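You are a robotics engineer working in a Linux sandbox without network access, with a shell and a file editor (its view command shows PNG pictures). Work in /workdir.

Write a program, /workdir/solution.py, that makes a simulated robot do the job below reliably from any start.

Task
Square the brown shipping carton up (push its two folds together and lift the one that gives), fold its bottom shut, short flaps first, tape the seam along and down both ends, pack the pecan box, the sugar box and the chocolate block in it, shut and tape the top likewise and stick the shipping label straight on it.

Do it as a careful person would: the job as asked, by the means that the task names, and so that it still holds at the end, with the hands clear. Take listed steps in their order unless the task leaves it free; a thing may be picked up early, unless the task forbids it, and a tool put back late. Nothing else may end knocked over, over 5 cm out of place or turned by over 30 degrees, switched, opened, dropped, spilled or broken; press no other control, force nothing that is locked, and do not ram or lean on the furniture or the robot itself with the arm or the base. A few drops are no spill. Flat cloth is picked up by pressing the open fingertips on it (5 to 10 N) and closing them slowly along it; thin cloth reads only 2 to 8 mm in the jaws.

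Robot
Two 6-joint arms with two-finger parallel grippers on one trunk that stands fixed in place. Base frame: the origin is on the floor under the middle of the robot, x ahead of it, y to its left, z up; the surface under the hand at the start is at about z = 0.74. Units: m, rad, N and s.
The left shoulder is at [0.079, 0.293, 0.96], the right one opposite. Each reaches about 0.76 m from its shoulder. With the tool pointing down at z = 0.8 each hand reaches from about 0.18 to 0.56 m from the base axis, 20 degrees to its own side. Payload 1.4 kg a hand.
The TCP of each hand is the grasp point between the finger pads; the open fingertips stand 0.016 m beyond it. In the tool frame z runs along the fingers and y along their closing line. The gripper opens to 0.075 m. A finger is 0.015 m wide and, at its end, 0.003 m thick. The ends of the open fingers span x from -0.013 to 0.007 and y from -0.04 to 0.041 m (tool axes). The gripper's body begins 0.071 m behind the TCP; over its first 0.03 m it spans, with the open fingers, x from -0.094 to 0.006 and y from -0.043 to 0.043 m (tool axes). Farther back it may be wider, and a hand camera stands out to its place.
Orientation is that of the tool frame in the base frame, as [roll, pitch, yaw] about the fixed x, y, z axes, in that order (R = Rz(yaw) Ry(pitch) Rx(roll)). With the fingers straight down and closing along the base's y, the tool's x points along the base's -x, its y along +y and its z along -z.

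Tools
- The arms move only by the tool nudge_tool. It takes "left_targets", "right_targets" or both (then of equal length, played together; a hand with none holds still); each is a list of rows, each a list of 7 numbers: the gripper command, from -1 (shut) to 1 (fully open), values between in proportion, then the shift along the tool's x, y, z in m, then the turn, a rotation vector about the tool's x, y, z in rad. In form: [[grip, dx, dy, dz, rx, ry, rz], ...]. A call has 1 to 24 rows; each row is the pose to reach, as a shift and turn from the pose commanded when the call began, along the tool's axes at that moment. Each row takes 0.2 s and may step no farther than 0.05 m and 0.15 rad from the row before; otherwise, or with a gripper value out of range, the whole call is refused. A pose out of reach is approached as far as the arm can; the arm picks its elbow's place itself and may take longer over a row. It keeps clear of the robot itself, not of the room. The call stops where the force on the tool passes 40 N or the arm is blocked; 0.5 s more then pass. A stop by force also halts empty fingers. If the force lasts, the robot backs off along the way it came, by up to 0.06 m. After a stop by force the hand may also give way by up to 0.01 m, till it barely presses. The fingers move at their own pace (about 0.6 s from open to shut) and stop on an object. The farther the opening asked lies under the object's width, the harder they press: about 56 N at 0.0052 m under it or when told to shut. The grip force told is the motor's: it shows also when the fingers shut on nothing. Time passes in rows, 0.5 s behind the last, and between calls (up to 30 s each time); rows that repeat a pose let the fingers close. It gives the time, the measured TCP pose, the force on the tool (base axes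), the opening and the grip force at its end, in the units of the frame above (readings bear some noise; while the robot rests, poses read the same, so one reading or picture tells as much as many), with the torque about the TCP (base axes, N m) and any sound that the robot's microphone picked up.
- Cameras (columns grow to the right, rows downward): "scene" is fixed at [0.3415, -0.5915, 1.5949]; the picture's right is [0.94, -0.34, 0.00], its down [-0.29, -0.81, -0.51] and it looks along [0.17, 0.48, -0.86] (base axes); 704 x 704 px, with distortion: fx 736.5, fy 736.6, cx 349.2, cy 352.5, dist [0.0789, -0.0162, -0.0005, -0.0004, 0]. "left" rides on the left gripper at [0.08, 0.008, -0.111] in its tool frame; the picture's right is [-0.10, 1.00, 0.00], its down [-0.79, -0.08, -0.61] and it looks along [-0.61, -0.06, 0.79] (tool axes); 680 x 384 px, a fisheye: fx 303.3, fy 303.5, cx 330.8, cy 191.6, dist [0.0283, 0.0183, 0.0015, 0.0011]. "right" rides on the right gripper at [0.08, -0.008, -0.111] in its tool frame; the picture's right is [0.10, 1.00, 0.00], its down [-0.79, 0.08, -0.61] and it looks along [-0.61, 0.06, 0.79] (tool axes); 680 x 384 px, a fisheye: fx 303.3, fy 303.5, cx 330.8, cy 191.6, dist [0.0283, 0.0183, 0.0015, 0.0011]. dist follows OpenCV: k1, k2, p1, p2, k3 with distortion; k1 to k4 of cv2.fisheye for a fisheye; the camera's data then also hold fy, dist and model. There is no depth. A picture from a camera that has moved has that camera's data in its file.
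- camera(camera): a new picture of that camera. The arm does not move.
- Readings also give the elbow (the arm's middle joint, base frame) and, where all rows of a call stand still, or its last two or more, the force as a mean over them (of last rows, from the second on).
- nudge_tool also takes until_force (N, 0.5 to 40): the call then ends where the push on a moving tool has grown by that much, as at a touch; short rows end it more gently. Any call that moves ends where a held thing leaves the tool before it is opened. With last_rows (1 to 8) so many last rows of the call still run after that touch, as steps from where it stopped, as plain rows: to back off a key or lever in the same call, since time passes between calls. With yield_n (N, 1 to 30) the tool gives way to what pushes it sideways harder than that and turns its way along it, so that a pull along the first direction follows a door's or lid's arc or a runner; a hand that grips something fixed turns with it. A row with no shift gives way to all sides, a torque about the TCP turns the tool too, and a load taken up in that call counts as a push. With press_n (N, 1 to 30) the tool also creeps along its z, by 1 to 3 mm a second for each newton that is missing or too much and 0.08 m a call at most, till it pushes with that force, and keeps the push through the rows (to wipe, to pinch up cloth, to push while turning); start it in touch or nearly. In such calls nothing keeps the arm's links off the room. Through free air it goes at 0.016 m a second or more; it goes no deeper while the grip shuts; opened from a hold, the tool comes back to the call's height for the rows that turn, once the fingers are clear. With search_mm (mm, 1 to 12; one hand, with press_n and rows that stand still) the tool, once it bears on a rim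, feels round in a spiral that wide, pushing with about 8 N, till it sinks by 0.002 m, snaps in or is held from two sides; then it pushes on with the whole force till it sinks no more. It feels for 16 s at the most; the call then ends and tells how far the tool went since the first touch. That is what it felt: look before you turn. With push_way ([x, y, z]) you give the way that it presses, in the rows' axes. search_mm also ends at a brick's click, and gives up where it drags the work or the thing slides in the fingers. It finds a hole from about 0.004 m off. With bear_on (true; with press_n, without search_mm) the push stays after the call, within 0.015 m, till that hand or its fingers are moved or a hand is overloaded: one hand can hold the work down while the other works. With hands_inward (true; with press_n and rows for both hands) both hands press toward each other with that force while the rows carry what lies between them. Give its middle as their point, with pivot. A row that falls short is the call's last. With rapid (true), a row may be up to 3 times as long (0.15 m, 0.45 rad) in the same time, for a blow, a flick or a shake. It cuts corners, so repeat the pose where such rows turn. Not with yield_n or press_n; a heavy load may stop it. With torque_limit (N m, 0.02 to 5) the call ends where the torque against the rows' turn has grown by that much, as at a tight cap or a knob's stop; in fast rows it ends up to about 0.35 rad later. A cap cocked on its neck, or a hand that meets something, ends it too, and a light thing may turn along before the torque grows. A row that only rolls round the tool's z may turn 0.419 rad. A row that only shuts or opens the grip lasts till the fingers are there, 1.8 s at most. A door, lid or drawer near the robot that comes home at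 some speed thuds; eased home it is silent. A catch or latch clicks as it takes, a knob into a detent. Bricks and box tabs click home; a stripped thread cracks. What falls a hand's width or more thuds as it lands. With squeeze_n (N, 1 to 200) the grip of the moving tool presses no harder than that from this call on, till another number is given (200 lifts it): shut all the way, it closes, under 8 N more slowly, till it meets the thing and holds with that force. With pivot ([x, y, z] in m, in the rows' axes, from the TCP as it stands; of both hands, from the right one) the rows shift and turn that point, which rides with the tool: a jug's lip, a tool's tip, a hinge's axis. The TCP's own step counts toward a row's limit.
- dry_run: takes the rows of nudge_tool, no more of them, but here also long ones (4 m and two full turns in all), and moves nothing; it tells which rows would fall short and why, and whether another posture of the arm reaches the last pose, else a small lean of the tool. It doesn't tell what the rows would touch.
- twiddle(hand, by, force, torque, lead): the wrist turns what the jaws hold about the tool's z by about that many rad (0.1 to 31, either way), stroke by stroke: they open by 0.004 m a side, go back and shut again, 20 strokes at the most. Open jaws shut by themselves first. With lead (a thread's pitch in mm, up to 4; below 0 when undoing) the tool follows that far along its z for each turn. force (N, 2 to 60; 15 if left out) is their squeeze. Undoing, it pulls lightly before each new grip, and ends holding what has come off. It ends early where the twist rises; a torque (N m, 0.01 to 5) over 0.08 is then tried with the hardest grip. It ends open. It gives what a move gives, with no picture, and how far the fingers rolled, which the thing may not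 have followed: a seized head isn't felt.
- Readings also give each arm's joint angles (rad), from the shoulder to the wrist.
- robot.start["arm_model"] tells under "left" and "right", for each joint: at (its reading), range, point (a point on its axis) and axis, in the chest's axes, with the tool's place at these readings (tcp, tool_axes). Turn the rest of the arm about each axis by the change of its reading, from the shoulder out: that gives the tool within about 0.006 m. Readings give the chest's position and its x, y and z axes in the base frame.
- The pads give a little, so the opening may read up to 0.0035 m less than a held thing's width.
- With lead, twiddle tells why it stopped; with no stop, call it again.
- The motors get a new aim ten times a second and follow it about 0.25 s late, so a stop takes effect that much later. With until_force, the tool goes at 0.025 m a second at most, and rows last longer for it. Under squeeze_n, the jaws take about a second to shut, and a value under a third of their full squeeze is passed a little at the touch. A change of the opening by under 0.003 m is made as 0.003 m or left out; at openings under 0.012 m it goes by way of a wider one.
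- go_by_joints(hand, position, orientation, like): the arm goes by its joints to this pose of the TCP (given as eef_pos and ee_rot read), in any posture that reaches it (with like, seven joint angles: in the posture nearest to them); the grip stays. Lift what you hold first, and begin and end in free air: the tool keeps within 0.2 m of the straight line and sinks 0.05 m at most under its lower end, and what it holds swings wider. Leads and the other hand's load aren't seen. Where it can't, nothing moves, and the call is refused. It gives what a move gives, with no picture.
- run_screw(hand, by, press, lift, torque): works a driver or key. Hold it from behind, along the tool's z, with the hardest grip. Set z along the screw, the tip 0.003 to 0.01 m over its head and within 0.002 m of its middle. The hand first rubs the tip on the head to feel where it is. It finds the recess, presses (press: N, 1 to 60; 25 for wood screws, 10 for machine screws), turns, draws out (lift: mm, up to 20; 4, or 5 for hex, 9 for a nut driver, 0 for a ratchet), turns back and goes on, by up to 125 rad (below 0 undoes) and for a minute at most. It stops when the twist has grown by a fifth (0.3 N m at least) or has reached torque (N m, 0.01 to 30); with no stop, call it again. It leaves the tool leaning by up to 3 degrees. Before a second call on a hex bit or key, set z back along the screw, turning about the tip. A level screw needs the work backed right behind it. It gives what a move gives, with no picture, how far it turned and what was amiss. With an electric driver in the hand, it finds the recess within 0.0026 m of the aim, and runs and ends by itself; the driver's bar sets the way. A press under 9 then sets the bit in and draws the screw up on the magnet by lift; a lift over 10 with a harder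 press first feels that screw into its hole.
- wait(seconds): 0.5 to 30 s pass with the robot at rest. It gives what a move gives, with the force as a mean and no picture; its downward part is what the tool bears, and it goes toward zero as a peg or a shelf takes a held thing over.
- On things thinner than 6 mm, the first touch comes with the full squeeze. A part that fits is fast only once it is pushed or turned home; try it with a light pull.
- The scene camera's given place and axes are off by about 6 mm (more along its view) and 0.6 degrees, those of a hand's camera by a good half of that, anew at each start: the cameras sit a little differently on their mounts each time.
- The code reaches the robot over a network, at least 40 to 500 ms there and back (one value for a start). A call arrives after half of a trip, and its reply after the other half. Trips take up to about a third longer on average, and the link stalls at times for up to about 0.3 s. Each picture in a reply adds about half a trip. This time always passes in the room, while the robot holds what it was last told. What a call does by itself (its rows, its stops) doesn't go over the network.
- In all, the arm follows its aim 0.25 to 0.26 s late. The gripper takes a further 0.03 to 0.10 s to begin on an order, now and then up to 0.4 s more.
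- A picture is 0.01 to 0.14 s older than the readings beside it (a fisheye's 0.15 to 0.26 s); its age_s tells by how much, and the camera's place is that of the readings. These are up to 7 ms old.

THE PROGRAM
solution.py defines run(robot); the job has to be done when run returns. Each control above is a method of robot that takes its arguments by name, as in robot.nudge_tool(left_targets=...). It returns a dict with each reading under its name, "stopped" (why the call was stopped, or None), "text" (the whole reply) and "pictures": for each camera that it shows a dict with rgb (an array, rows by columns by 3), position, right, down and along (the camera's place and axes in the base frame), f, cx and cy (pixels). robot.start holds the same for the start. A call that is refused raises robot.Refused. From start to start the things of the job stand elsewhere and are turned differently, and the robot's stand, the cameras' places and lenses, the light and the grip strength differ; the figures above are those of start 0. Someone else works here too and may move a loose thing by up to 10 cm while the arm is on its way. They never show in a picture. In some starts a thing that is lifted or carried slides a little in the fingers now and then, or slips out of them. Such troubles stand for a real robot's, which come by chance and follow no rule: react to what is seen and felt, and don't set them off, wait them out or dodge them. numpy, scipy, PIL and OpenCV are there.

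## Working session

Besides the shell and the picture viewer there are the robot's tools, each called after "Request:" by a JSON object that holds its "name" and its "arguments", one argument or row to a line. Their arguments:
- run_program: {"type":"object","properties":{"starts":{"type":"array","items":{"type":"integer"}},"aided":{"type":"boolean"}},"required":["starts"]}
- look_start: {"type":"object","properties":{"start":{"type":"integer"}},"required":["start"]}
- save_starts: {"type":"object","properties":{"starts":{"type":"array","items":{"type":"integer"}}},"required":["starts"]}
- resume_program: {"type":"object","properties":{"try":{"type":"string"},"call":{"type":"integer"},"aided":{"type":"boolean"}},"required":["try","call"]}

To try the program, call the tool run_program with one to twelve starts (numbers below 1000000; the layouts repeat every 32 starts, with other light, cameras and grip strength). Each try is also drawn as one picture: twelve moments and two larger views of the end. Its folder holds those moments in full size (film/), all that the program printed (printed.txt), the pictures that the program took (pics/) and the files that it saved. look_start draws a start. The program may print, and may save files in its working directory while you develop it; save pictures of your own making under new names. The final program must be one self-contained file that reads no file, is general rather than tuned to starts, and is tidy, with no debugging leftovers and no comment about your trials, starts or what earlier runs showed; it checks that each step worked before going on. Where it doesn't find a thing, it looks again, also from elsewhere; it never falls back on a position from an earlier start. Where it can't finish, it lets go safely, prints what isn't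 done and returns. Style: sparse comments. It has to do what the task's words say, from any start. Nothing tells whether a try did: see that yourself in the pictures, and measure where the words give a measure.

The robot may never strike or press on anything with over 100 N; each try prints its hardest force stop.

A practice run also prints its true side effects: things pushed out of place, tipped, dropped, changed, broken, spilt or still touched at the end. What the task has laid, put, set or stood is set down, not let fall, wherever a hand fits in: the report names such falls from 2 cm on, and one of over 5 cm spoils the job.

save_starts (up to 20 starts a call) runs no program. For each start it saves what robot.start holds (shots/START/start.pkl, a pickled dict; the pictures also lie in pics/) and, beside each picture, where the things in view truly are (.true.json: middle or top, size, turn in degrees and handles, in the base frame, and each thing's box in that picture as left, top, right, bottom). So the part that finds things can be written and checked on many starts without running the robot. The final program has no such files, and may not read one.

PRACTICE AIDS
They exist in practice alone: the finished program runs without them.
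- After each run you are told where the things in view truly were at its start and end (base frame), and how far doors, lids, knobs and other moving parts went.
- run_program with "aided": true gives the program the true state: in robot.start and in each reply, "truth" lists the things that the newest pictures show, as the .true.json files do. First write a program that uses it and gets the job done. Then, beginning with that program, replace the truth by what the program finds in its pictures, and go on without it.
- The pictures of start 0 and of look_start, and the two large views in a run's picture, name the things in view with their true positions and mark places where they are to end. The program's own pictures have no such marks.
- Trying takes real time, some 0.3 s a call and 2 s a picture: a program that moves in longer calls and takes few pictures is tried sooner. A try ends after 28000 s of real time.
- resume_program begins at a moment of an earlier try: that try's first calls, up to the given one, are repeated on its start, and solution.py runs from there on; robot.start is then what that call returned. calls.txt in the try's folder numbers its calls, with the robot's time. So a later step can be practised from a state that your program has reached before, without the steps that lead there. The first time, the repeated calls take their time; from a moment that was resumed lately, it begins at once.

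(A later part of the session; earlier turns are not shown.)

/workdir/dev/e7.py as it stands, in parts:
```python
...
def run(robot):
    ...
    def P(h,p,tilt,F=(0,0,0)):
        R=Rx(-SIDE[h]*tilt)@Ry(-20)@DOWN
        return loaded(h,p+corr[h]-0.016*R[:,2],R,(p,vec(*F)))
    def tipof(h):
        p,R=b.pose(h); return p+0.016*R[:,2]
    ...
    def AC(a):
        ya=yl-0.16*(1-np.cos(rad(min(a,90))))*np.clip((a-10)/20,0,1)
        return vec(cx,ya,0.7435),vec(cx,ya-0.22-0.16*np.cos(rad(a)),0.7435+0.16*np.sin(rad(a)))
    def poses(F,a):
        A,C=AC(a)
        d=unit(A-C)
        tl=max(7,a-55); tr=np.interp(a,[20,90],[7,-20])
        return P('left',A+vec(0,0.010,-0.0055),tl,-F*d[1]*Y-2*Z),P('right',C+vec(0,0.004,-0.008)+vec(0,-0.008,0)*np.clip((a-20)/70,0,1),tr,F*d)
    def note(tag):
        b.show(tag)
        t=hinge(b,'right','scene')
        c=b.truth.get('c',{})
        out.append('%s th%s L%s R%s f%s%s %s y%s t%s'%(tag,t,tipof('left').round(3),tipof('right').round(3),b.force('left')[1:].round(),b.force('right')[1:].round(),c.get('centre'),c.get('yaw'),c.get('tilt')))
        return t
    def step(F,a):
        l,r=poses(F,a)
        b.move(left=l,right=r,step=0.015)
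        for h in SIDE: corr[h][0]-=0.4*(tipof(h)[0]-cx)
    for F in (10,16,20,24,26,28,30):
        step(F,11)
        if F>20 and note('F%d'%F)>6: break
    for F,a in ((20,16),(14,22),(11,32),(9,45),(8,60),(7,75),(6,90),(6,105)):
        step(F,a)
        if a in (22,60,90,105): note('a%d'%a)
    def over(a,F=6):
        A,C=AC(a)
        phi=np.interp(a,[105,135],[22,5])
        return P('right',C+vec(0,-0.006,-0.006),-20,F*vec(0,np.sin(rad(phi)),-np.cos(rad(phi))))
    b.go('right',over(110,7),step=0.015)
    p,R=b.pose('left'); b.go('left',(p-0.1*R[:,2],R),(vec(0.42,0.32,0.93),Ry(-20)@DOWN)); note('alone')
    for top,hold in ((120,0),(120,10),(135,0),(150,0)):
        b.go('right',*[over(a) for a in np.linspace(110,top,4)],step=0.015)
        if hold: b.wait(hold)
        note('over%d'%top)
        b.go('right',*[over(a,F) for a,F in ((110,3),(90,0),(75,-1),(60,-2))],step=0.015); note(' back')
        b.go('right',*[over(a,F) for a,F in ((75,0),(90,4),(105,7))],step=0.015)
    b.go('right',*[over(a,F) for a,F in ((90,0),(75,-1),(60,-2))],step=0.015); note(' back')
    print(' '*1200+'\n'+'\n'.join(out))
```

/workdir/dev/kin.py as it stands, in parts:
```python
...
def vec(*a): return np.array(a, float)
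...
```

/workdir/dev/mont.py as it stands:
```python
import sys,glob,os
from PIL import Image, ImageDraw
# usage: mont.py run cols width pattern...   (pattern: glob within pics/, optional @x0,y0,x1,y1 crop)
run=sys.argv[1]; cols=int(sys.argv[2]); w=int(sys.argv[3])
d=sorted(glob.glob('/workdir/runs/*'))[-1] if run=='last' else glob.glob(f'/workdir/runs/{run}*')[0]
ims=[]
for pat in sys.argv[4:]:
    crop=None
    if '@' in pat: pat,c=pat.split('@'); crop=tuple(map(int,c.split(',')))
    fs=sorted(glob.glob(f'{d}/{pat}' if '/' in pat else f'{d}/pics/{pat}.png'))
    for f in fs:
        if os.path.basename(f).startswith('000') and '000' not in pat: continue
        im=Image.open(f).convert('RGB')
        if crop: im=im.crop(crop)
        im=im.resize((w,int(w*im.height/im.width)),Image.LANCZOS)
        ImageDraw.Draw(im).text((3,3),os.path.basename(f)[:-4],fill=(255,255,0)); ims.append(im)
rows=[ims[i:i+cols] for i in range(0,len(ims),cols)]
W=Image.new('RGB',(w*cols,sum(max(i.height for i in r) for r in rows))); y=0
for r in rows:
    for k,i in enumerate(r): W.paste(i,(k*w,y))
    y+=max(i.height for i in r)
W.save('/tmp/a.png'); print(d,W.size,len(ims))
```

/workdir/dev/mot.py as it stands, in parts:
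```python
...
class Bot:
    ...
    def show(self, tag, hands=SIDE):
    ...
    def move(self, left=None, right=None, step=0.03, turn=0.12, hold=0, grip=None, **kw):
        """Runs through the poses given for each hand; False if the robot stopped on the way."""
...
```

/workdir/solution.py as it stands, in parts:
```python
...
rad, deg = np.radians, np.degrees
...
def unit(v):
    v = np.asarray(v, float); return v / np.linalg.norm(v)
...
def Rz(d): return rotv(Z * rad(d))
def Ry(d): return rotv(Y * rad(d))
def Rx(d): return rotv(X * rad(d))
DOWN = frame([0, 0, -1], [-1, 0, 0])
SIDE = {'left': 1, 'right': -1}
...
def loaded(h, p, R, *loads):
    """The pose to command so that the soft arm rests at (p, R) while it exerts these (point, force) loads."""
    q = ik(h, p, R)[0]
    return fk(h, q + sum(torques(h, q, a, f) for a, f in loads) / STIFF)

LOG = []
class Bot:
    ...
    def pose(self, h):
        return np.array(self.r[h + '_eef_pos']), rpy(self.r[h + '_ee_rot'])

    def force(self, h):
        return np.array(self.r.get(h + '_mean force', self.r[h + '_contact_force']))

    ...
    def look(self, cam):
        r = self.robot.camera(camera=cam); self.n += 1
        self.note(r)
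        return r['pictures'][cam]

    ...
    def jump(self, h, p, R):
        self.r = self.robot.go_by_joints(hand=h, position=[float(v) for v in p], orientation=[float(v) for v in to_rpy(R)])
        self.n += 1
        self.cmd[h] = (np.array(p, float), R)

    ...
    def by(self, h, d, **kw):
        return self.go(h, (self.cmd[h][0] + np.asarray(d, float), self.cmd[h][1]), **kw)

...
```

```bash
cd /workdir; python3 - <<'E'
s=open('dev/e7.py').read()
s=s.replace("""    for F,a in ((20,16),(14,22),(11,32),(9,45),(8,60),(7,75),(6,90),(6,105)):
        step(F,a)
        if a in (22,60,90,105): note('a%d'%a)""","""    for F,a in ((26,14),(23,18),(20,24),(18,30),(16,38),(15,46),(13,55),(11,65),(9,75),(8,85),(7,95),(7,105)):
        step(F,a)
        if a>30:
            e=tipof('left')[1]-AC(a)[0][1]-0.005
            corr['left'][1]-=0.5*e
        if a in (30,46,65,85,105): note('a%d'%a)""")
s=s.replace("tl=max(7,a-55)","tl=max(7,a-60)")
open('dev/e7.py','w').write(s)
E
cat dev/kin.py dev/mot.py dev/e7.py > solution.py
```

```text
(no output)
```

Request:
{"name": "run_program", "arguments": {
  "starts": [27],
  "aided": true
}}

```text
start 27: the program ran to its end; ended at 75 s after 52 calls; force stops 1, the hardest at 43 N; side effects: none; picture: runs/016_start27/film.png
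truly, at the start (base frame, m): brown shipping carton middle [0.425, 0.1, 0.742], turned -90.0 degrees; pecan box middle [0.436, 0.316, 0.762], turned 87.0 degrees; brown shipping carton inside top [0.375, 0.1, 0.823], turned -90.0 degrees; sugar box middle [0.275, -0.273, 0.762], turned 75.0 degrees; chocolate block middle [0.29, 0.36, 0.753], turned -92.0 degrees; shipping label middle [0.518, 0.31, 0.815], turned -90.0 degrees; brown shipping carton back bottom flap middle [0.329, -0.06, 0.751], turned to 0.0 degrees (shut 90.0, open 0.0); brown shipping carton right bottom flap middle [0.333, -0.09, 0.745], turned to -0.0 degrees (shut 90.0, open 0.0); brown shipping carton left bottom flap middle [0.333, 0.13, 0.748], turned to 0.0 degrees (shut 90.0, open 0.0); brown shipping carton back wall middle [0.425, -0.06, 0.751], turned to 178.0 degrees (shut 90.0, open 0.0); brown shipping carton front bottom flap middle [0.329, 0.1, 0.742], turned to 0.0 degrees (shut 90.0, open 0.0); brown shipping carton left wall middle [0.425, 0.13, 0.748], turned to 2.0 degrees (shut 90.0, open 0.0); label feeder middle [0.544, 0.31, 0.777], turned -90.0 degrees; brown shipping carton right wall middle [0.425, -0.09, 0.745], turned to 2.0 degrees (shut 90.0, open 0.0); brown shipping carton left top flap middle [0.517, 0.13, 0.748], turned to 0.0 degrees (shut 90.0, open 0.0); brown shipping carton back top flap middle [0.521, -0.06, 0.751], turned to 0.0 degrees (shut 90.0, open 0.0)
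truly, at the end (base frame, m): brown shipping carton middle [0.449, -0.089, 0.753], turned -74.0 degrees; pecan box middle [0.436, 0.316, 0.762], turned 87.0 degrees; brown shipping carton inside top [0.399, -0.094, 0.834], turned -74.0 degrees; sugar box middle [0.275, -0.273, 0.762], turned 75.0 degrees; chocolate block middle [0.29, 0.36, 0.753], turned -92.0 degrees; shipping label middle [0.518, 0.31, 0.815], turned -90.0 degrees; brown shipping carton back wall middle [0.488, -0.228, 0.824], turned to 160.7 degrees (shut 90.0, open 0.0); brown shipping carton back bottom flap middle [0.395, -0.254, 0.824], turned to 0.0 degrees (shut 90.0, open 0.0); brown shipping carton right wall middle [0.498, -0.265, 0.797], turned to 19.3 degrees (shut 90.0, open 0.0); brown shipping carton right bottom flap middle [0.409, -0.289, 0.798], turned to 1.0 degrees (shut 90.0, open 0.0); brown shipping carton left wall middle [0.439, -0.052, 0.779], turned to 19.3 degrees (shut 90.0, open 0.0); brown shipping carton left bottom flap middle [0.35, -0.077, 0.779], turned to 0.0 degrees (shut 90.0, open 0.0); brown shipping carton front bottom flap middle [0.356, -0.114, 0.753], turned to 0.4 degrees (shut 90.0, open 0.0); brown shipping carton back top flap middle [0.581, -0.202, 0.824], turned to 0.0 degrees (shut 90.0, open 0.0); label feeder middle [0.544, 0.31, 0.777], turned -90.0 degrees; brown shipping carton right top flap middle [0.587, -0.24, 0.797], turned to 0.1 degrees (shut 90.0, open 0.0)
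truly, parts that move: brown shipping carton back bottom flap turns from 90 (shut) to 0 (open) degrees: 0 at the start, 0 to 0 on the way, 0 at the end; brown shipping carton right bottom flap turns from 90 (shut) to 0 (open) degrees: -0 at the start, -0 to 1 on the way, 1 at the end; brown shipping carton left bottom flap turns from 90 (shut) to 0 (open) degrees: 0 at the start, 0 to 0 on the way, 0 at the end; brown shipping carton back wall turns from 90 (shut) to 0 (open) degrees: 178 at the start, 117.2 to 178 on the way, 160.7 at the end; brown shipping carton front bottom flap turns from 90 (shut) to 0 (open) degrees: 0 at the start, 0 to 0.4 on the way, 0.4 at the end; brown shipping carton left wall turns from 90 (shut) to 0 (open) degrees: 2 at the start, 2 to 62.8 on the way, 19.3 at the end; brown shipping carton right wall turns from 90 (shut) to 0 (open) degrees: 2 at the start, 2 to 62.8 on the way, 19.3 at the end; brown shipping carton left top flap turns from 90 (shut) to 0 (open) degrees: 0 at the start, 0 to 0 on the way, 0 at the end
                                                                                                                                                                                                                                                                                                                                                                                                                                                                                                                                                                                     
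F24 th2.1 L[0.413 0.209 0.738] R[ 0.403 -0.155  0.76 ] f[21.  2.][-20.   0.] [0.419, 0.102, 0.746] y-92.0 t2
F26 th7.3 L[0.413 0.208 0.738] R[ 0.407 -0.155  0.76 ] f[23.  2.][-24.   1.] [0.42, 0.101, 0.742] y-92.0 t0
a30 th26.6 L[0.416 0.203 0.738] R[ 0.433 -0.152  0.811] f[17.  6.][-13.   1.] [0.429, 0.094, 0.742] y-88.0 t0
a46 th41.3 L[0.419 0.187 0.738] R[ 0.427 -0.148  0.847] f[18.  6.][-9.  5.] [0.43, 0.076, 0.742] y-89.0 t0
a65 th59.3 L[0.422 0.144 0.739] R[ 0.424 -0.157  0.88 ] f[16.  8.][-7.  7.] [0.431, 0.03, 0.742] y-90.0 t0
a85 th17.2 L[0.413 0.15  0.74 ] R[ 0.422 -0.17   0.886] f[1. 1.][-0.  0.] [0.43, 0.026, 0.742] y-89.0 t0
a105 th19.3 L[ 0.436 -0.011  0.758] R[ 0.422 -0.096  0.88 ] f[-1.  0.][ 0. -1.] [0.449, -0.089, 0.753] y-74.0 t6
alone th19.3 L[0.427 0.315 0.89 ] R[ 0.421 -0.099  0.871] f[-1. -0.][-0. -0.] [0.449, -0.089, 0.753] y-74.0 t6
over120 th19.3 L[0.427 0.315 0.891] R[ 0.423 -0.078  0.862] f[ 0. -0.][-3.  0.] [0.449, -0.089, 0.753] y-74.0 t6
 back th19.30000000000001 L[0.427 0.315 0.891] R[ 0.436 -0.167  0.884] f[-0.  1.][1. 1.] [0.449, -0.089, 0.753] y-74.0 t6
over120 th19.3 L[0.427 0.315 0.891] R[ 0.423 -0.077  0.863] f[-0. -0.][-0. -0.] [0.449, -0.089, 0.753] y-74.0 t6
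 back th19.30000000000001 L[0.427 0.315 0.891] R[ 0.436 -0.171  0.883] f[-1. -1.][-0.  0.] [0.449, -0.089, 0.753] y-74.0 t6
over135 th19.3 L[0.427 0.315 0.891] R[ 0.422 -0.049  0.838] f[-0.  0.][-1. -0.] [0.449, -0.089, 0.753] y-74.0 t6
 back th19.30000000000001 L[0.428 0.315 0.891] R[ 0.434 -0.17   0.881] f[ 1. -1.][-0.  0.] [0.449, -0.089, 0.753] y-74.0 t6
over150 th19.3 L[0.428 0.315 0.891] R[ 0.422 -0.025  0.805] f[0. 1.][-1.  0.] [0.449, -0.089, 0.753] y-74.0 t6
 back th19.30000000000001 L[0.428 0.315 0.891] R[ 0.435 -0.17   0.882] f[ 0. -0.][0. 0.] [0.449, -0.089, 0.753] y-74.0 t6
 back th19.30000000000001 L[0.428 0.315 0.891] R[ 0.436 -0.169  0.884] f[0. 0.][ 1. -0.] [0.449, -0.089, 0.753] y-74.0 t6
```

```bash
cd /workdir; grep -n -i "stop" runs/016_start27/printed.txt | cut -c1-300; ls runs/016_start27/film runs/016_start27/pics | head -40; cat runs/016_start27/calls.txt | sed -n 15,30p; python3 dev/mont.py 016 2 700 'film/*' >/dev/null; python3 - <<'E'
from PIL import Image
import glob
fs=sorted(glob.glob('/workdir/runs/016_start27/film/*'))
print(fs[:14])
E
```

```text
11:#22 a85 t=22 | l p[0.409 0.149 0.756] e[0 0 0] a[0. 0. 0.] F[0. 1. 1.] w0.0000 | r p[ 0.417 -0.166  0.901] e[0 0 0] a[0. 0. 0.] F[ 0. -0.  0.] w0.0000 STOP stopped in row 3 (left hand): the force on the tool passed its limit at 43 N (the readings are from after the stop); the commanded pose is no
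runs/016_start27/film:
00_0s.png
01_6s.png
02_12s.png
03_17s.png
04_22s.png
05_28s.png
06_39s.png
07_51s.png
08_56s.png
09_62s.png
10_70s.png
11_75s.png

runs/016_start27/pics:
000_left.json
000_left.png
000_right.json
000_right.png
000_scene.json
000_scene.png
008_right.json
008_right.png
010_right.json
010_right.png
016_right.json
016_right.png
020_right.json
020_right.png
023_right.json
023_right.png
027_right.json
027_right.png
031_right.json
031_right.png
034_right.json
034_right.png
037_right.json
037_right.png
039_right.json
15 16.3 s nudge_tool
16 17.4 s nudge_tool
17 17.6 s camera
18 18.7 s nudge_tool
19 19.8 s nudge_tool
20 19.9 s camera
21 21.1 s nudge_tool
22 22.4 s nudge_tool
23 22.6 s camera
24 26.1 s nudge_tool
25 27.8 s nudge_tool
26 27.9 s camera
27 28.9 s nudge_tool
28 32.2 s nudge_tool
29 32.4 s camera
30 33.9 s nudge_tool
['/workdir/runs/016_start27/film/00_0s.png', '/workdir/runs/016_start27/film/01_6s.png', '/workdir/runs/016_start27/film/02_12s.png', '/workdir/runs/016_start27/film/03_17s.png', '/workdir/runs/016_start27/film/04_22s.png', '/workdir/runs/016_start27/film/05_28s.png', '/workdir/runs/016_start27/film/06_39s.png', '/workdir/runs/016_start27/film/07_51s.png', '/workdir/runs/016_start27/film/08_56s.png', '/workdir/runs/016_start27/film/09_62s.png', '/workdir/runs/016_start27/film/10_70s.png', '/workdir/runs/016_start27/film/11_75s.png']
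```

```bash
cd /workdir; cat > dev/e8.py <<'E'
def run(robot):
    print(robot.start['text'][:900])
    for c in ('left','scene'): robot.camera(camera=c)
E
cat dev/kin.py dev/mot.py dev/e8.py > solution.py
```

```text
(no output)
```

Request:
{"name": "resume_program", "arguments": {
  "try": "016_start27",
  "call": 21
}}

```text
start 27: the program ran to its end; ended at 22 s after 2 calls; force stops 0; side effects: kit carton right is still touched; kit carton left is still touched; picture: runs/017_start27/film.png
truly, at the start (base frame, m): brown shipping carton middle [0.425, 0.1, 0.742], turned -90.0 degrees; pecan box middle [0.436, 0.316, 0.762], turned 87.0 degrees; brown shipping carton inside top [0.375, 0.1, 0.823], turned -90.0 degrees; sugar box middle [0.275, -0.273, 0.762], turned 75.0 degrees; chocolate block middle [0.29, 0.36, 0.753], turned -92.0 degrees; shipping label middle [0.518, 0.31, 0.815], turned -90.0 degrees; brown shipping carton back bottom flap middle [0.329, -0.06, 0.751], turned to 0.0 degrees (shut 90.0, open 0.0); brown shipping carton right bottom flap middle [0.333, -0.09, 0.745], turned to -0.0 degrees (shut 90.0, open 0.0); brown shipping carton left bottom flap middle [0.333, 0.13, 0.748], turned to 0.0 degrees (shut 90.0, open 0.0); brown shipping carton back wall middle [0.425, -0.06, 0.751], turned to 178.0 degrees (shut 90.0, open 0.0); brown shipping carton front bottom flap middle [0.329, 0.1, 0.742], turned to 0.0 degrees (shut 90.0, open 0.0); brown shipping carton left wall middle [0.425, 0.13, 0.748], turned to 2.0 degrees (shut 90.0, open 0.0); label feeder middle [0.544, 0.31, 0.777], turned -90.0 degrees; brown shipping carton right wall middle [0.425, -0.09, 0.745], turned to 2.0 degrees (shut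 90.0, open 0.0); brown shipping carton left top flap middle [0.517, 0.13, 0.748], turned to 0.0 degrees (shut 90.0, open 0.0); brown shipping carton back top flap middle [0.521, -0.06, 0.751], turned to 0.0 degrees (shut 90.0, open 0.0)
truly, at the end (base frame, m): brown shipping carton middle [0.431, 0.019, 0.742], turned -90.0 degrees; pecan box middle [0.436, 0.316, 0.762], turned 87.0 degrees; brown shipping carton inside top [0.382, 0.02, 0.823], turned -90.0 degrees; sugar box middle [0.275, -0.273, 0.762], turned 75.0 degrees; chocolate block middle [0.29, 0.36, 0.753], turned -92.0 degrees; shipping label middle [0.518, 0.31, 0.815], turned -90.0 degrees; brown shipping carton left wall middle [0.432, 0.095, 0.816], turned to 63.0 degrees (shut 90.0, open 0.0); brown shipping carton right wall middle [0.43, -0.129, 0.814], turned to 62.9 degrees (shut 90.0, open 0.0); brown shipping carton left bottom flap middle [0.34, 0.095, 0.816], turned to 0.0 degrees (shut 90.0, open 0.0); brown shipping carton back wall middle [0.431, -0.053, 0.888], turned to 117.1 degrees (shut 90.0, open 0.0); brown shipping carton right bottom flap middle [0.338, -0.128, 0.814], turned to -0.0 degrees (shut 90.0, open 0.0); brown shipping carton left top flap middle [0.524, 0.094, 0.816], turned to 0.0 degrees (shut 90.0, open 0.0); brown shipping carton right top flap middle [0.523, -0.129, 0.814], turned to -0.0 degrees (shut 90.0, open 0.0); brown shipping carton back bottom flap middle [0.335, -0.053, 0.888], turned to 0.0 degrees (shut 90.0, open 0.0); brown shipping carton front bottom flap middle [0.335, 0.02, 0.742], turned to 0.1 degrees (shut 90.0, open 0.0); brown shipping carton back top flap middle [0.527, -0.054, 0.888], turned to 0.0 degrees (shut 90.0, open 0.0)
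truly, parts that move: brown shipping carton back bottom flap turns from 90 (shut) to 0 (open) degrees: 0 at the start, 0 to 0 on the way, 0 at the end; brown shipping carton right bottom flap turns from 90 (shut) to 0 (open) degrees: -0 at the start, -0 to -0 on the way, -0 at the end; brown shipping carton left bottom flap turns from 90 (shut) to 0 (open) degrees: 0 at the start, 0 to 0 on the way, 0 at the end; brown shipping carton back wall turns from 90 (shut) to 0 (open) degrees: 178 at the start, 117.1 to 178 on the way, 117.1 at the end; brown shipping carton front bottom flap turns from 90 (shut) to 0 (open) degrees: 0 at the start, 0 to 0.1 on the way, 0.1 at the end; brown shipping carton left wall turns from 90 (shut) to 0 (open) degrees: 2 at the start, 2 to 63 on the way, 63 at the end; brown shipping carton right wall turns from 90 (shut) to 0 (open) degrees: 2 at the start, 2 to 62.9 on the way, 62.9 at the end; brown shipping carton left top flap turns from 90 (shut) to 0 (open) degrees: 0 at the start, 0 to 0 on the way, 0 at the end
time: 21.1
left_eef_pos: [0.4185, 0.1327, 0.7536]
left_ee_rot: [3.136, 0.276, -3.077]
left_contact_force: [-3.7, 16.1, 6.7]
left_torque: [-0.01, -0.08, -0.08]
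left_width: 0.0
left_gripper_force: 43.4
left_joint angles: [0.442, 0.684, 0.0, 1.85, 0.368, 1.709, 0.492]
left_elbow: [0.229, 0.2199, 1.1649]
right_eef_pos: [0.419, -0.1564, 0.8995]
right_ee_rot: [-2.934, 0.295, -3.069]
right_contact_force: [-1.2, -6.1, 7.1]
right_torque: [-0.12, 0.03, 0.01]
right_width: 0.0
right_gripper_force: 38.6
right_joint angles: [0.468, 0.445, 0.0, 1.597, 0.906, 1.874, 0.394]
right_elbow: [0.179, -0.2398, 1.198]
left joints allow a turn about the tool's z of: [2.793, -1.396]
right joints allow a turn about the tool's z of: [1.571, -2.618]
chest position: [-0.0002, 0.0004, 0.96]
chest axes: [[1.0, 0.0, 0.0003], [0.0, 1.0, -0.0002], [-0.0003, 0.0002, 1.0]]
```

```bash
cd /workdir; ls runs/017_start27/pics; python3 dev/mont.py 017 2 700 '*left' '*scene@0,0,704,400'
```

```text
026_left.json
026_left.png
027_scene.json
027_scene.png
/workdir/runs/017_start27 (1400, 397) 2
```

View /tmp/a.png

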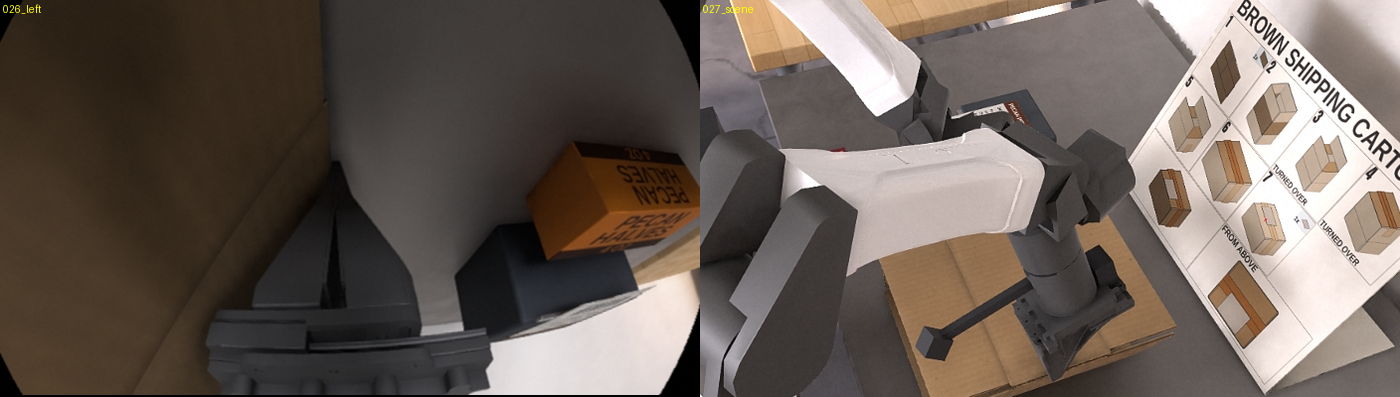

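```bash
cd /workdir; python3 - <<'E'
s=open('dev/e7.py').read()
s=s.replace("""        tl=max(7,a-60); tr=np.interp(a,[20,90],[7,-20])
        return P('left',A+vec(0,0.010,-0.0055),tl,-F*d[1]*Y-2*Z),P('right',C+vec(0,0.004,-0.008)+vec(0,-0.008,0)*np.clip((a-20)/70,0,1),tr,F*d)""",
"""        tl=np.interp(a,[20,55,105],[7,15,57]); tr=np.interp(a,[20,90],[7,-15])
        up=np.clip((a-20)/15,0,1)
        return P('left',A+vec(0,0.010-0.006*up,-0.0055+0.008*up),tl,-F*d[1]*Y+Z*(-2*(1-up)-F*d[2]*up*0.7)-2*up*Y),P('right',C+vec(0,0.004,-0.008)+vec(0,-0.008,0)*np.clip((a-20)/70,0,1),tr,F*d)""")
s=s.replace("(13,55),(11,65),(9,75),(8,85),(7,95),(7,105))","(14,55),(13,65),(12,75),(11,85),(10,95),(9,105))")
s=s.replace("def over(a,F=6)","def over(a,F=10)").replace("over(110,7)","over(110,11)").replace("(105,7))","(105,11))").replace("((120,0),(120,10),(135,0),(150,0))","((135,0),(135,10),(155,0))").replace("(110,3),(90,0)","(110,5),(90,0)")
s=s.replace("        b.move(left=l,right=r,step=0.015)","        if not b.move(left=l,right=r,step=0.015): b.show('stop'); print('\\n'.join(out)); raise SystemExit")
open('dev/e7.py','w').write(s)
E
cat dev/kin.py dev/mot.py dev/e7.py > solution.py
```

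```text
(no output)
```

Request:
{"name": "run_program", "arguments": {
  "starts": [27],
  "aided": true
}}

```text
start 27: the program ran to its end; ended at 67 s after 47 calls; force stops 0; side effects: none; picture: runs/018_start27/film.png
truly, at the start (base frame, m): brown shipping carton middle [0.425, 0.1, 0.742], turned -90.0 degrees; pecan box middle [0.436, 0.316, 0.762], turned 87.0 degrees; brown shipping carton inside top [0.375, 0.1, 0.823], turned -90.0 degrees; sugar box middle [0.275, -0.273, 0.762], turned 75.0 degrees; chocolate block middle [0.29, 0.36, 0.753], turned -92.0 degrees; shipping label middle [0.518, 0.31, 0.815], turned -90.0 degrees; brown shipping carton back bottom flap middle [0.329, -0.06, 0.751], turned to 0.0 degrees (shut 90.0, open 0.0); brown shipping carton right bottom flap middle [0.333, -0.09, 0.745], turned to -0.0 degrees (shut 90.0, open 0.0); brown shipping carton left bottom flap middle [0.333, 0.13, 0.748], turned to 0.0 degrees (shut 90.0, open 0.0); brown shipping carton back wall middle [0.425, -0.06, 0.751], turned to 178.0 degrees (shut 90.0, open 0.0); brown shipping carton front bottom flap middle [0.329, 0.1, 0.742], turned to 0.0 degrees (shut 90.0, open 0.0); brown shipping carton left wall middle [0.425, 0.13, 0.748], turned to 2.0 degrees (shut 90.0, open 0.0); label feeder middle [0.544, 0.31, 0.777], turned -90.0 degrees; brown shipping carton right wall middle [0.425, -0.09, 0.745], turned to 2.0 degrees (shut 90.0, open 0.0); brown shipping carton left top flap middle [0.517, 0.13, 0.748], turned to 0.0 degrees (shut 90.0, open 0.0); brown shipping carton back top flap middle [0.521, -0.06, 0.751], turned to 0.0 degrees (shut 90.0, open 0.0)
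truly, at the end (base frame, m): brown shipping carton middle [0.429, -0.011, 0.742], turned -88.0 degrees; pecan box middle [0.436, 0.316, 0.762], turned 87.0 degrees; brown shipping carton inside top [0.38, -0.013, 0.823], turned -88.0 degrees; sugar box middle [0.275, -0.273, 0.762], turned 75.0 degrees; chocolate block middle [0.29, 0.36, 0.753], turned -92.0 degrees; shipping label middle [0.518, 0.31, 0.815], turned -90.0 degrees; brown shipping carton right wall middle [0.434, -0.121, 0.824], turned to 91.3 degrees (shut 90.0, open 0.0); brown shipping carton right bottom flap middle [0.341, -0.124, 0.824], turned to -0.0 degrees (shut 90.0, open 0.0); brown shipping carton right top flap middle [0.526, -0.117, 0.824], turned to -0.0 degrees (shut 90.0, open 0.0); brown shipping carton back wall middle [0.429, -0.007, 0.905], turned to 88.7 degrees (shut 90.0, open 0.0); red tape gun middle [0.489, -0.316, 0.769], turned 10.0 degrees; brown shipping carton back bottom flap middle [0.333, -0.011, 0.905], turned to 0.0 degrees (shut 90.0, open 0.0); brown shipping carton back top flap middle [0.525, -0.003, 0.905], turned to 0.0 degrees (shut 90.0, open 0.0); label feeder middle [0.544, 0.31, 0.777], turned -90.0 degrees; brown shipping carton left wall middle [0.425, 0.103, 0.824], turned to 91.3 degrees (shut 90.0, open 0.0); brown shipping carton front bottom flap middle [0.333, -0.015, 0.742], turned to 0.1 degrees (shut 90.0, open 0.0)
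truly, parts that move: brown shipping carton back bottom flap turns from 90 (shut) to 0 (open) degrees: 0 at the start, 0 to 0 on the way, 0 at the end; brown shipping carton right bottom flap turns from 90 (shut) to 0 (open) degrees: -0 at the start, -0 to -0 on the way, -0 at the end; brown shipping carton left bottom flap turns from 90 (shut) to 0 (open) degrees: 0 at the start, 0 to 0 on the way, 0 at the end; brown shipping carton back wall turns from 90 (shut) to 0 (open) degrees: 178 at the start, 45 to 178 on the way, 88.7 at the end; brown shipping carton front bottom flap turns from 90 (shut) to 0 (open) degrees: 0 at the start, 0 to 0.1 on the way, 0.1 at the end; brown shipping carton left wall turns from 90 (shut) to 0 (open) degrees: 2 at the start, 2 to 135 on the way, 91.3 at the end; brown shipping carton right wall turns from 90 (shut) to 0 (open) degrees: 2 at the start, 2 to 135 on the way, 91.3 at the end; brown shipping carton left top flap turns from 90 (shut) to 0 (open) degrees: 0 at the start, 0 to 0 on the way, 0 at the end
                                                                                                                                                                                                                                                                                                                                                                                                                                                                                                                                                                                                                                                                                                                                                                                                                                                                          
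F24 th2.1 L[0.414 0.209 0.739] R[ 0.403 -0.155  0.76 ] f[22.  2.][-22.   0.] [0.419, 0.102, 0.746] y-92.0 t2
F26 th6.9 L[0.413 0.208 0.739] R[ 0.404 -0.155  0.759] f[23.  2.][-24.   2.] [0.42, 0.102, 0.742] y-92.0 t0
a30 th26.8 L[0.413 0.189 0.74 ] R[ 0.436 -0.164  0.813] f[17. -0.][-16.   3.] [0.429, 0.081, 0.742] y-87.0 t0
a46 th46.9 L[0.424 0.164 0.75 ] R[ 0.429 -0.164  0.853] f[15. -1.][-12.   9.] [0.434, 0.054, 0.747] y-90.0 t3
a65 th89.2 L[0.429 0.115 0.757] R[ 0.425 -0.158  0.89 ] f[7. 4.][-5. 23.] [0.432, -0.015, 0.755] y-90.0 t7
a85 th114.5 L[0.42  0.054 0.779] R[ 0.416 -0.133  0.88 ] f[ 1. -1.][-0.  0.] [0.425, -0.056, 0.766] y-91.0 t11
a105 th119.1 L[0.421 0.064 0.769] R[ 0.421 -0.104  0.876] f[ 1. -0.][-2. -1.] [0.427, -0.047, 0.761] y-90.0 t8
alone th113.1 L[0.426 0.319 0.912] R[ 0.418 -0.105  0.862] f[ 1. -1.][-0.  1.] [0.428, -0.042, 0.742] y-88.0 t0
over135 th135.0 L[0.426 0.319 0.913] R[ 0.42  -0.066  0.826] f[-0.  0.][-3.  2.] [0.428, -0.04, 0.742] y-88.0 t0
 back th83.8 L[0.426 0.319 0.913] R[ 0.438 -0.183  0.883] f[-0.  0.][-1.  1.] [0.428, -0.04, 0.742] y-88.0 t0
over135 th133.7 L[0.426 0.319 0.913] R[ 0.421 -0.064  0.825] f[ 0. -0.][-1.  1.] [0.427, -0.034, 0.742] y-88.0 t0
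 back th89.9 L[0.426 0.319 0.913] R[ 0.439 -0.181  0.881] f[-1. -1.][0. 0.] [0.427, -0.034, 0.742] y-88.0 t0
over155 th135.0 L[0.426 0.319 0.913] R[ 0.425 -0.052  0.806] f[-0.  0.][-5.  9.] [0.43, -0.011, 0.742] y-87.0 t0
 back th91.3 L[0.426 0.319 0.913] R[ 0.438 -0.181  0.881] f[ 1. -1.][1. 0.] [0.429, -0.011, 0.742] y-88.0 t0
 back th91.3 L[0.426 0.319 0.913] R[ 0.44  -0.179  0.882] f[-1. -0.][-0.  0.] [0.429, -0.011, 0.742] y-88.0 t0
```

```bash
cd /workdir; cat > dev/aid.py <<'E'

import base64, sys
OUT = []
def say(*a):
    s = ' '.join(str(np.round(x, 3)) if isinstance(x, (np.ndarray, float)) else str(x) for x in a)
    OUT.append(s); print(s)

def true_carton(b, *cams):
    """(centre, axes a w h, wall angle, flap angles) from the aids."""
    b.truth = {}
    for c in cams or ('scene', 'left', 'right'):
        b.look(c)
        T = b.truth
        walls = [n for n in T if n.endswith('wall')]
        if walls and any('flap' in n for n in T) and not cams: break
    if not walls: return None
    h = -unit(T[walls[0]]['axis'])
    a = None
    for n, t in T.items():
        if 'flap' not in n: continue
        s = n.split(); ax = np.array(t['axis']) * (1 if s[2] == 'top' else -1)
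        if s[1] in ('front', 'back'): a = ax * (1 if s[1] == 'back' else -1); break
        a = np.cross(ax * (1 if s[1] == 'left' else -1), h) * -1
    a = unit(a - h * (a @ h)); w = np.cross(h, a)
    th = T[walls[0]]['now'] if 'back' not in walls[0] else 180 - T[walls[0]]['now']
    s = -np.cos(rad(th)) * a + np.sin(rad(th)) * w
    off = {'left': 0.11175 * a, 'right': -0.11175 * a, 'back': 0.08175 * s}
    c = np.mean([np.array(T[n]['centre']) - off[n.split()[1]] for n in walls], 0)
    flaps = {''.join(x[0] for x in n.split()[1:3]): round(t['now']) for n, t in sorted(T.items()) if 'flap' in n}
    return c, np.column_stack([a, w, h]), th, flaps

def report(b, tag, *cams):
    k = true_carton(b, *cams)
    if k is None: say(tag, 'not seen'); return
    c, K, th, fl = k
    say(tag, 'c', c, 'a', K[:, 0].round(2), 'h', K[:, 2].round(2), 'th', round(th), ' '.join('%s%d' % x for x in fl.items() if abs(x[1]) > 1))
    return k

def state(b, tag):
    s = '#%d %s' % (b.n, tag)
    for h in SIDE:
        p, R = b.pose(h)
        s += ' %s%s F%s w%.3f' % (h[0], (p + 0.016 * R[:, 2]).round(3), b.force(h).round(), b.r[h + '_width'])
    say(s + (' STOP ' + b.r['stopped'][:90] if b.r.get('stopped') else ''))

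def checkpoint(job, name):
    d = {k: v for k, v in job.__dict__.items() if k not in ('robot', 'r')}
    pickle.dump(d, open('ck_%s.pkl' % name, 'wb'))
    say('CK', name, 'call', job.n)

def harness(job, body):
    if STATE: job.__dict__.update(pickle.loads(base64.b64decode(STATE)))
    try: body(job)
    except Exception:
        import traceback; say(traceback.format_exc()[-700:])
    pickle.dump(LOG, open('log.pkl', 'wb'))
    print(' ' * 3000 + '\n' + '\n'.join(OUT))
E
cat > dev/mk.py <<'E'
import sys,glob,base64,pickle
# usage: mk.py [run:checkpoint] files...
a=sys.argv[1:]; st=''
if ':' in a[0]:
    run,ck=a.pop(0).split(':'); d=glob.glob(f'/workdir/runs/{run}*')[0]
    raw=open(f'{d}/ck_{ck}.pkl','rb').read(); st=base64.b64encode(raw).decode()
s=''.join(open(f'/workdir/dev/{f}.py').read() for f in ['kin','cam','mot','aid']+a)+f'\nSTATE={st!r}\n'
open('/workdir/solution.py','w').write(s); compile(s,'s','exec')
E
cat > dev/e9.py <<'E'
def tip_pose(h,p,R,F=(0,0,0)):
    return loaded(h,p-0.016*R[:,2],R,(p,np.asarray(F,float)))
def body(b):
    b.n=47
    b.by('right',vec(0,-0.08,0.05))
    for h in SIDE: b.jump(h,vec(0.4,SIDE[h]*0.27,0.93),Ry(-20)@DOWN)
    c,K,th,_=report(b,'start')
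    checkpoint(b,'lying')
    a=K[:,0]; yaw=deg(np.arctan2(a[1],a[0]))-90
    def P(h,c,gap,ang,F=0):
        s=SIDE[h]
        R=Rz(yaw)@Ry(-25)@Rx(-s*65)@DOWN@Rz(s*(ang-25))
        return tip_pose(h,c+s*a*(0.1135+gap),R,-s*a*F)
    def both(*ways,**kw): return b.move(**{h:[P(h,*w) for w in ways] for h in SIDE},**kw)
    g=c-0.012*K[:,2]
    both((g+0.08*Z,0.05,65),(g,0.03,65),grip={'left':-1,'right':-1})
    state(b,'near'); say(P('left',g,0,65)[1][:,0],P('right',g,0,65)[1][:,0])
    both((g,0,65,8),step=0.01); state(b,'squeezed'); report(b,'sq')
    up=vec(g[0],g[1],0.93)
    both((up,0,65,8),step=0.02); state(b,'up'); report(b,'up')
    for ang in (35,5,-35):
        both((up,0,ang,8)); report(b,'ang%d'%ang)
    both((vec(g[0],g[1],0.885),0,-35,8),step=0.01); state(b,'down'); report(b,'down')
    both((vec(g[0],g[1],0.885),0.04,-35,0),step=0.01); report(b,'free')
    checkpoint(b,'stood')
def run(robot): harness(Bot(robot),body)
E
python3 dev/mk.py e9
```

```text
(no output)
```

Request:
{"name": "resume_program", "arguments": {
  "try": "018_start27",
  "call": 47,
  "aided": true
}}

```text
start 27: the program ran to its end; ended at 89 s after 19 calls; force stops 0; side effects: kit carton back is still touched; picture: runs/019_start27/film.png
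truly, at the start (base frame, m): brown shipping carton middle [0.425, 0.1, 0.742], turned -90.0 degrees; pecan box middle [0.436, 0.316, 0.762], turned 87.0 degrees; brown shipping carton inside top [0.375, 0.1, 0.823], turned -90.0 degrees; sugar box middle [0.275, -0.273, 0.762], turned 75.0 degrees; chocolate block middle [0.29, 0.36, 0.753], turned -92.0 degrees; shipping label middle [0.518, 0.31, 0.815], turned -90.0 degrees; brown shipping carton back bottom flap middle [0.329, -0.06, 0.751], turned to 0.0 degrees (shut 90.0, open 0.0); brown shipping carton right bottom flap middle [0.333, -0.09, 0.745], turned to -0.0 degrees (shut 90.0, open 0.0); brown shipping carton left bottom flap middle [0.333, 0.13, 0.748], turned to 0.0 degrees (shut 90.0, open 0.0); brown shipping carton back wall middle [0.425, -0.06, 0.751], turned to 178.0 degrees (shut 90.0, open 0.0); brown shipping carton front bottom flap middle [0.329, 0.1, 0.742], turned to 0.0 degrees (shut 90.0, open 0.0); brown shipping carton left wall middle [0.425, 0.13, 0.748], turned to 2.0 degrees (shut 90.0, open 0.0); label feeder middle [0.544, 0.31, 0.777], turned -90.0 degrees; brown shipping carton right wall middle [0.425, -0.09, 0.745], turned to 2.0 degrees (shut 90.0, open 0.0); brown shipping carton left top flap middle [0.517, 0.13, 0.748], turned to 0.0 degrees (shut 90.0, open 0.0); brown shipping carton back top flap middle [0.521, -0.06, 0.751], turned to 0.0 degrees (shut 90.0, open 0.0)
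truly, at the end (base frame, m): brown shipping carton middle [0.423, 0.055, 0.742], turned -88.0 degrees; pecan box middle [0.436, 0.316, 0.762], turned 87.0 degrees; brown shipping carton inside top [0.374, 0.053, 0.824], turned -88.0 degrees; sugar box middle [0.275, -0.273, 0.762], turned 75.0 degrees; chocolate block middle [0.29, 0.36, 0.753], turned -92.0 degrees; shipping label middle [0.518, 0.31, 0.815], turned -90.0 degrees; brown shipping carton back wall middle [0.423, 0.057, 0.905], turned to 89.5 degrees (shut 90.0, open 0.0); brown shipping carton left wall middle [0.419, 0.168, 0.824], turned to 90.6 degrees (shut 90.0, open 0.0); brown shipping carton left bottom flap middle [0.327, 0.164, 0.824], turned to -0.0 degrees (shut 90.0, open 0.0); brown shipping carton back bottom flap middle [0.327, 0.053, 0.905], turned to 0.1 degrees (shut 90.0, open 0.0); brown shipping carton right wall middle [0.428, -0.056, 0.824], turned to 90.6 degrees (shut 90.0, open 0.0); brown shipping carton left top flap middle [0.511, 0.171, 0.824], turned to -0.0 degrees (shut 90.0, open 0.0); brown shipping carton back top flap middle [0.52, 0.06, 0.905], turned to 0.1 degrees (shut 90.0, open 0.0); brown shipping carton right bottom flap middle [0.335, -0.059, 0.824], turned to -0.0 degrees (shut 90.0, open 0.0); brown shipping carton right top flap middle [0.52, -0.052, 0.823], turned to -0.0 degrees (shut 90.0, open 0.0); red tape gun middle [0.489, -0.316, 0.769], turned 10.0 degrees
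truly, parts that move: brown shipping carton back bottom flap turns from 90 (shut) to 0 (open) degrees: 0 at the start, 0 to 0.1 on the way, 0.1 at the end; brown shipping carton right bottom flap turns from 90 (shut) to 0 (open) degrees: -0 at the start, -0 to -0 on the way, -0 at the end; brown shipping carton left bottom flap turns from 90 (shut) to 0 (open) degrees: 0 at the start, 0 to 0 on the way, -0 at the end; brown shipping carton back wall turns from 90 (shut) to 0 (open) degrees: 178 at the start, 45 to 178 on the way, 89.5 at the end; brown shipping carton front bottom flap turns from 90 (shut) to 0 (open) degrees: 0 at the start, 0 to 0.1 on the way, 0 at the end; brown shipping carton left wall turns from 90 (shut) to 0 (open) degrees: 2 at the start, 2 to 135 on the way, 90.6 at the end; brown shipping carton right wall turns from 90 (shut) to 0 (open) degrees: 2 at the start, 2 to 135 on the way, 90.6 at the end; brown shipping carton left top flap turns from 90 (shut) to 0 (open) degrees: 0 at the start, 0 to 0 on the way, -0 at the end
                                                                                                                                                                                                                                                                                                                                                                                                                                                                                                                                                                                                                                                                                                                                                                                                                                                                                                                                                                                                                                                                                                                                                                                                                                                                                                                                                                                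                                                                      
start c [ 0.429 -0.009  0.824] a [-0.04  1.    0.  ] h [ 1.    0.04 -0.  ] th 91 
CK lying call 51
#52 near l[0.412 0.133 0.826] F[ 0. -0.  1.] w0.000 r[ 0.425 -0.154  0.825] F[-1. -1.  1.] w0.000
[-0.459  0.254 -0.852] [-0.437 -0.289 -0.852]
#53 squeezed l[0.404 0.092 0.833] F[1. 1. 0.] w0.000 r[ 0.413 -0.11   0.828] F[ 1. -2. -0.] w0.000
sq c [ 0.428 -0.011  0.845] a [-0.07  0.97 -0.23] h [ 1.    0.07 -0.  ] th 60 
#55 up l[0.4   0.087 0.937] F[-0.  0. -2.] w0.000 r[ 0.41  -0.104  0.935] F[-0.  1. -0.] w0.000
up c [0.424 0.033 0.821] a [-0.04  1.    0.  ] h [ 1.    0.04 -0.  ] th 74 
ang35 c [0.424 0.033 0.821] a [-0.04  1.    0.  ] h [ 1.    0.04 -0.  ] th 74 
ang5 c [0.424 0.033 0.821] a [-0.04  1.    0.  ] h [ 1.    0.04 -0.  ] th 74 
ang-35 c [0.424 0.033 0.821] a [-0.04  1.    0.  ] h [ 1.    0.04 -0.  ] th 74 
#63 down l[0.406 0.088 0.904] F[-0. -1.  4.] w0.000 r[ 0.412 -0.107  0.893] F[-2.  0. -0.] w0.000
down c [0.424 0.031 0.82 ] a [-0.04  1.    0.  ] h [ 1.    0.04 -0.  ] th 73 
free c [0.423 0.056 0.824] a [-0.04  1.    0.  ] h [ 1.    0.04 -0.  ] th 90 
CK stood call 66
```

```bash
cd /workdir; ls runs/019_start27/pics | grep png | head -30 | tr '\n' ' '; python3 dev/mont.py 019 4 400 '05[1-9]_scene@100,50,560,510' '06[0-3]_scene@100,50,560,510'
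```

```text
057_right.png 062_scene.png 066_scene.png 068_scene.png 070_scene.png 072_scene.png 074_scene.png 076_scene.png 078_scene.png /workdir/runs/019_start27 (1600, 400) 1
```

View /tmp/a.png

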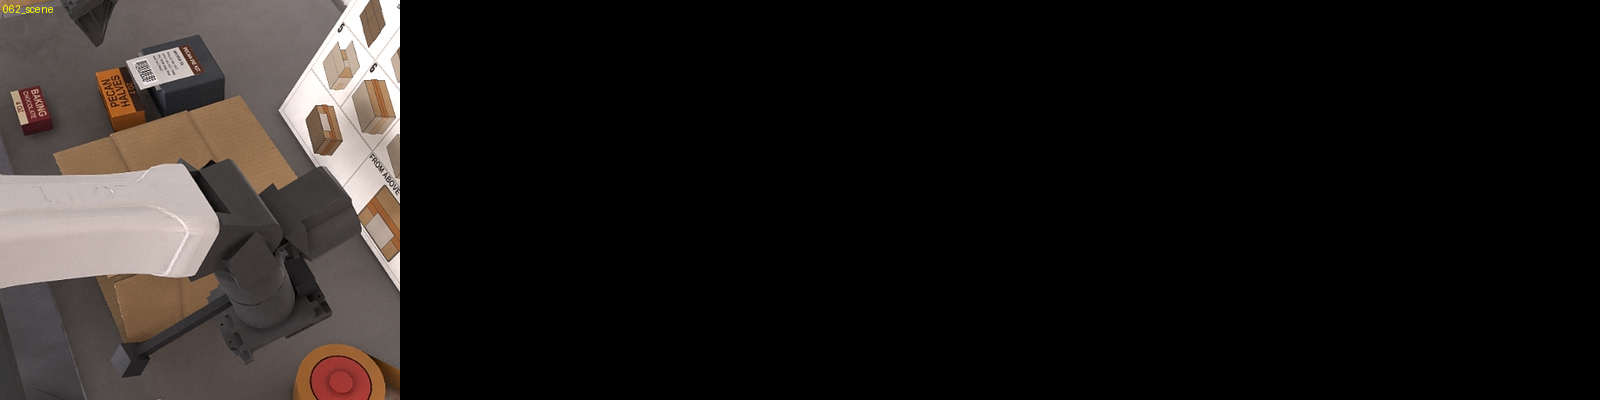

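```bash
cd /workdir; python3 dev/mont.py 019 3 460 '06[68]_scene@100,50,560,510' '070_scene@100,50,560,510'; cat runs/019_start27/calls.txt | sed -n 44,56p
```

```text
/workdir/runs/019_start27 (1380, 460) 3
44 62.5 s camera
45 64.7 s nudge_tool
46 66.8 s nudge_tool
47 66.9 s camera
48 68.5 s nudge_tool
49 69.5 s go_by_joints
50 70.5 s go_by_joints
51 70.7 s camera
52 74.5 s nudge_tool
53 76.4 s nudge_tool
54 76.5 s camera
55 78.5 s nudge_tool
56 78.6 s camera
```

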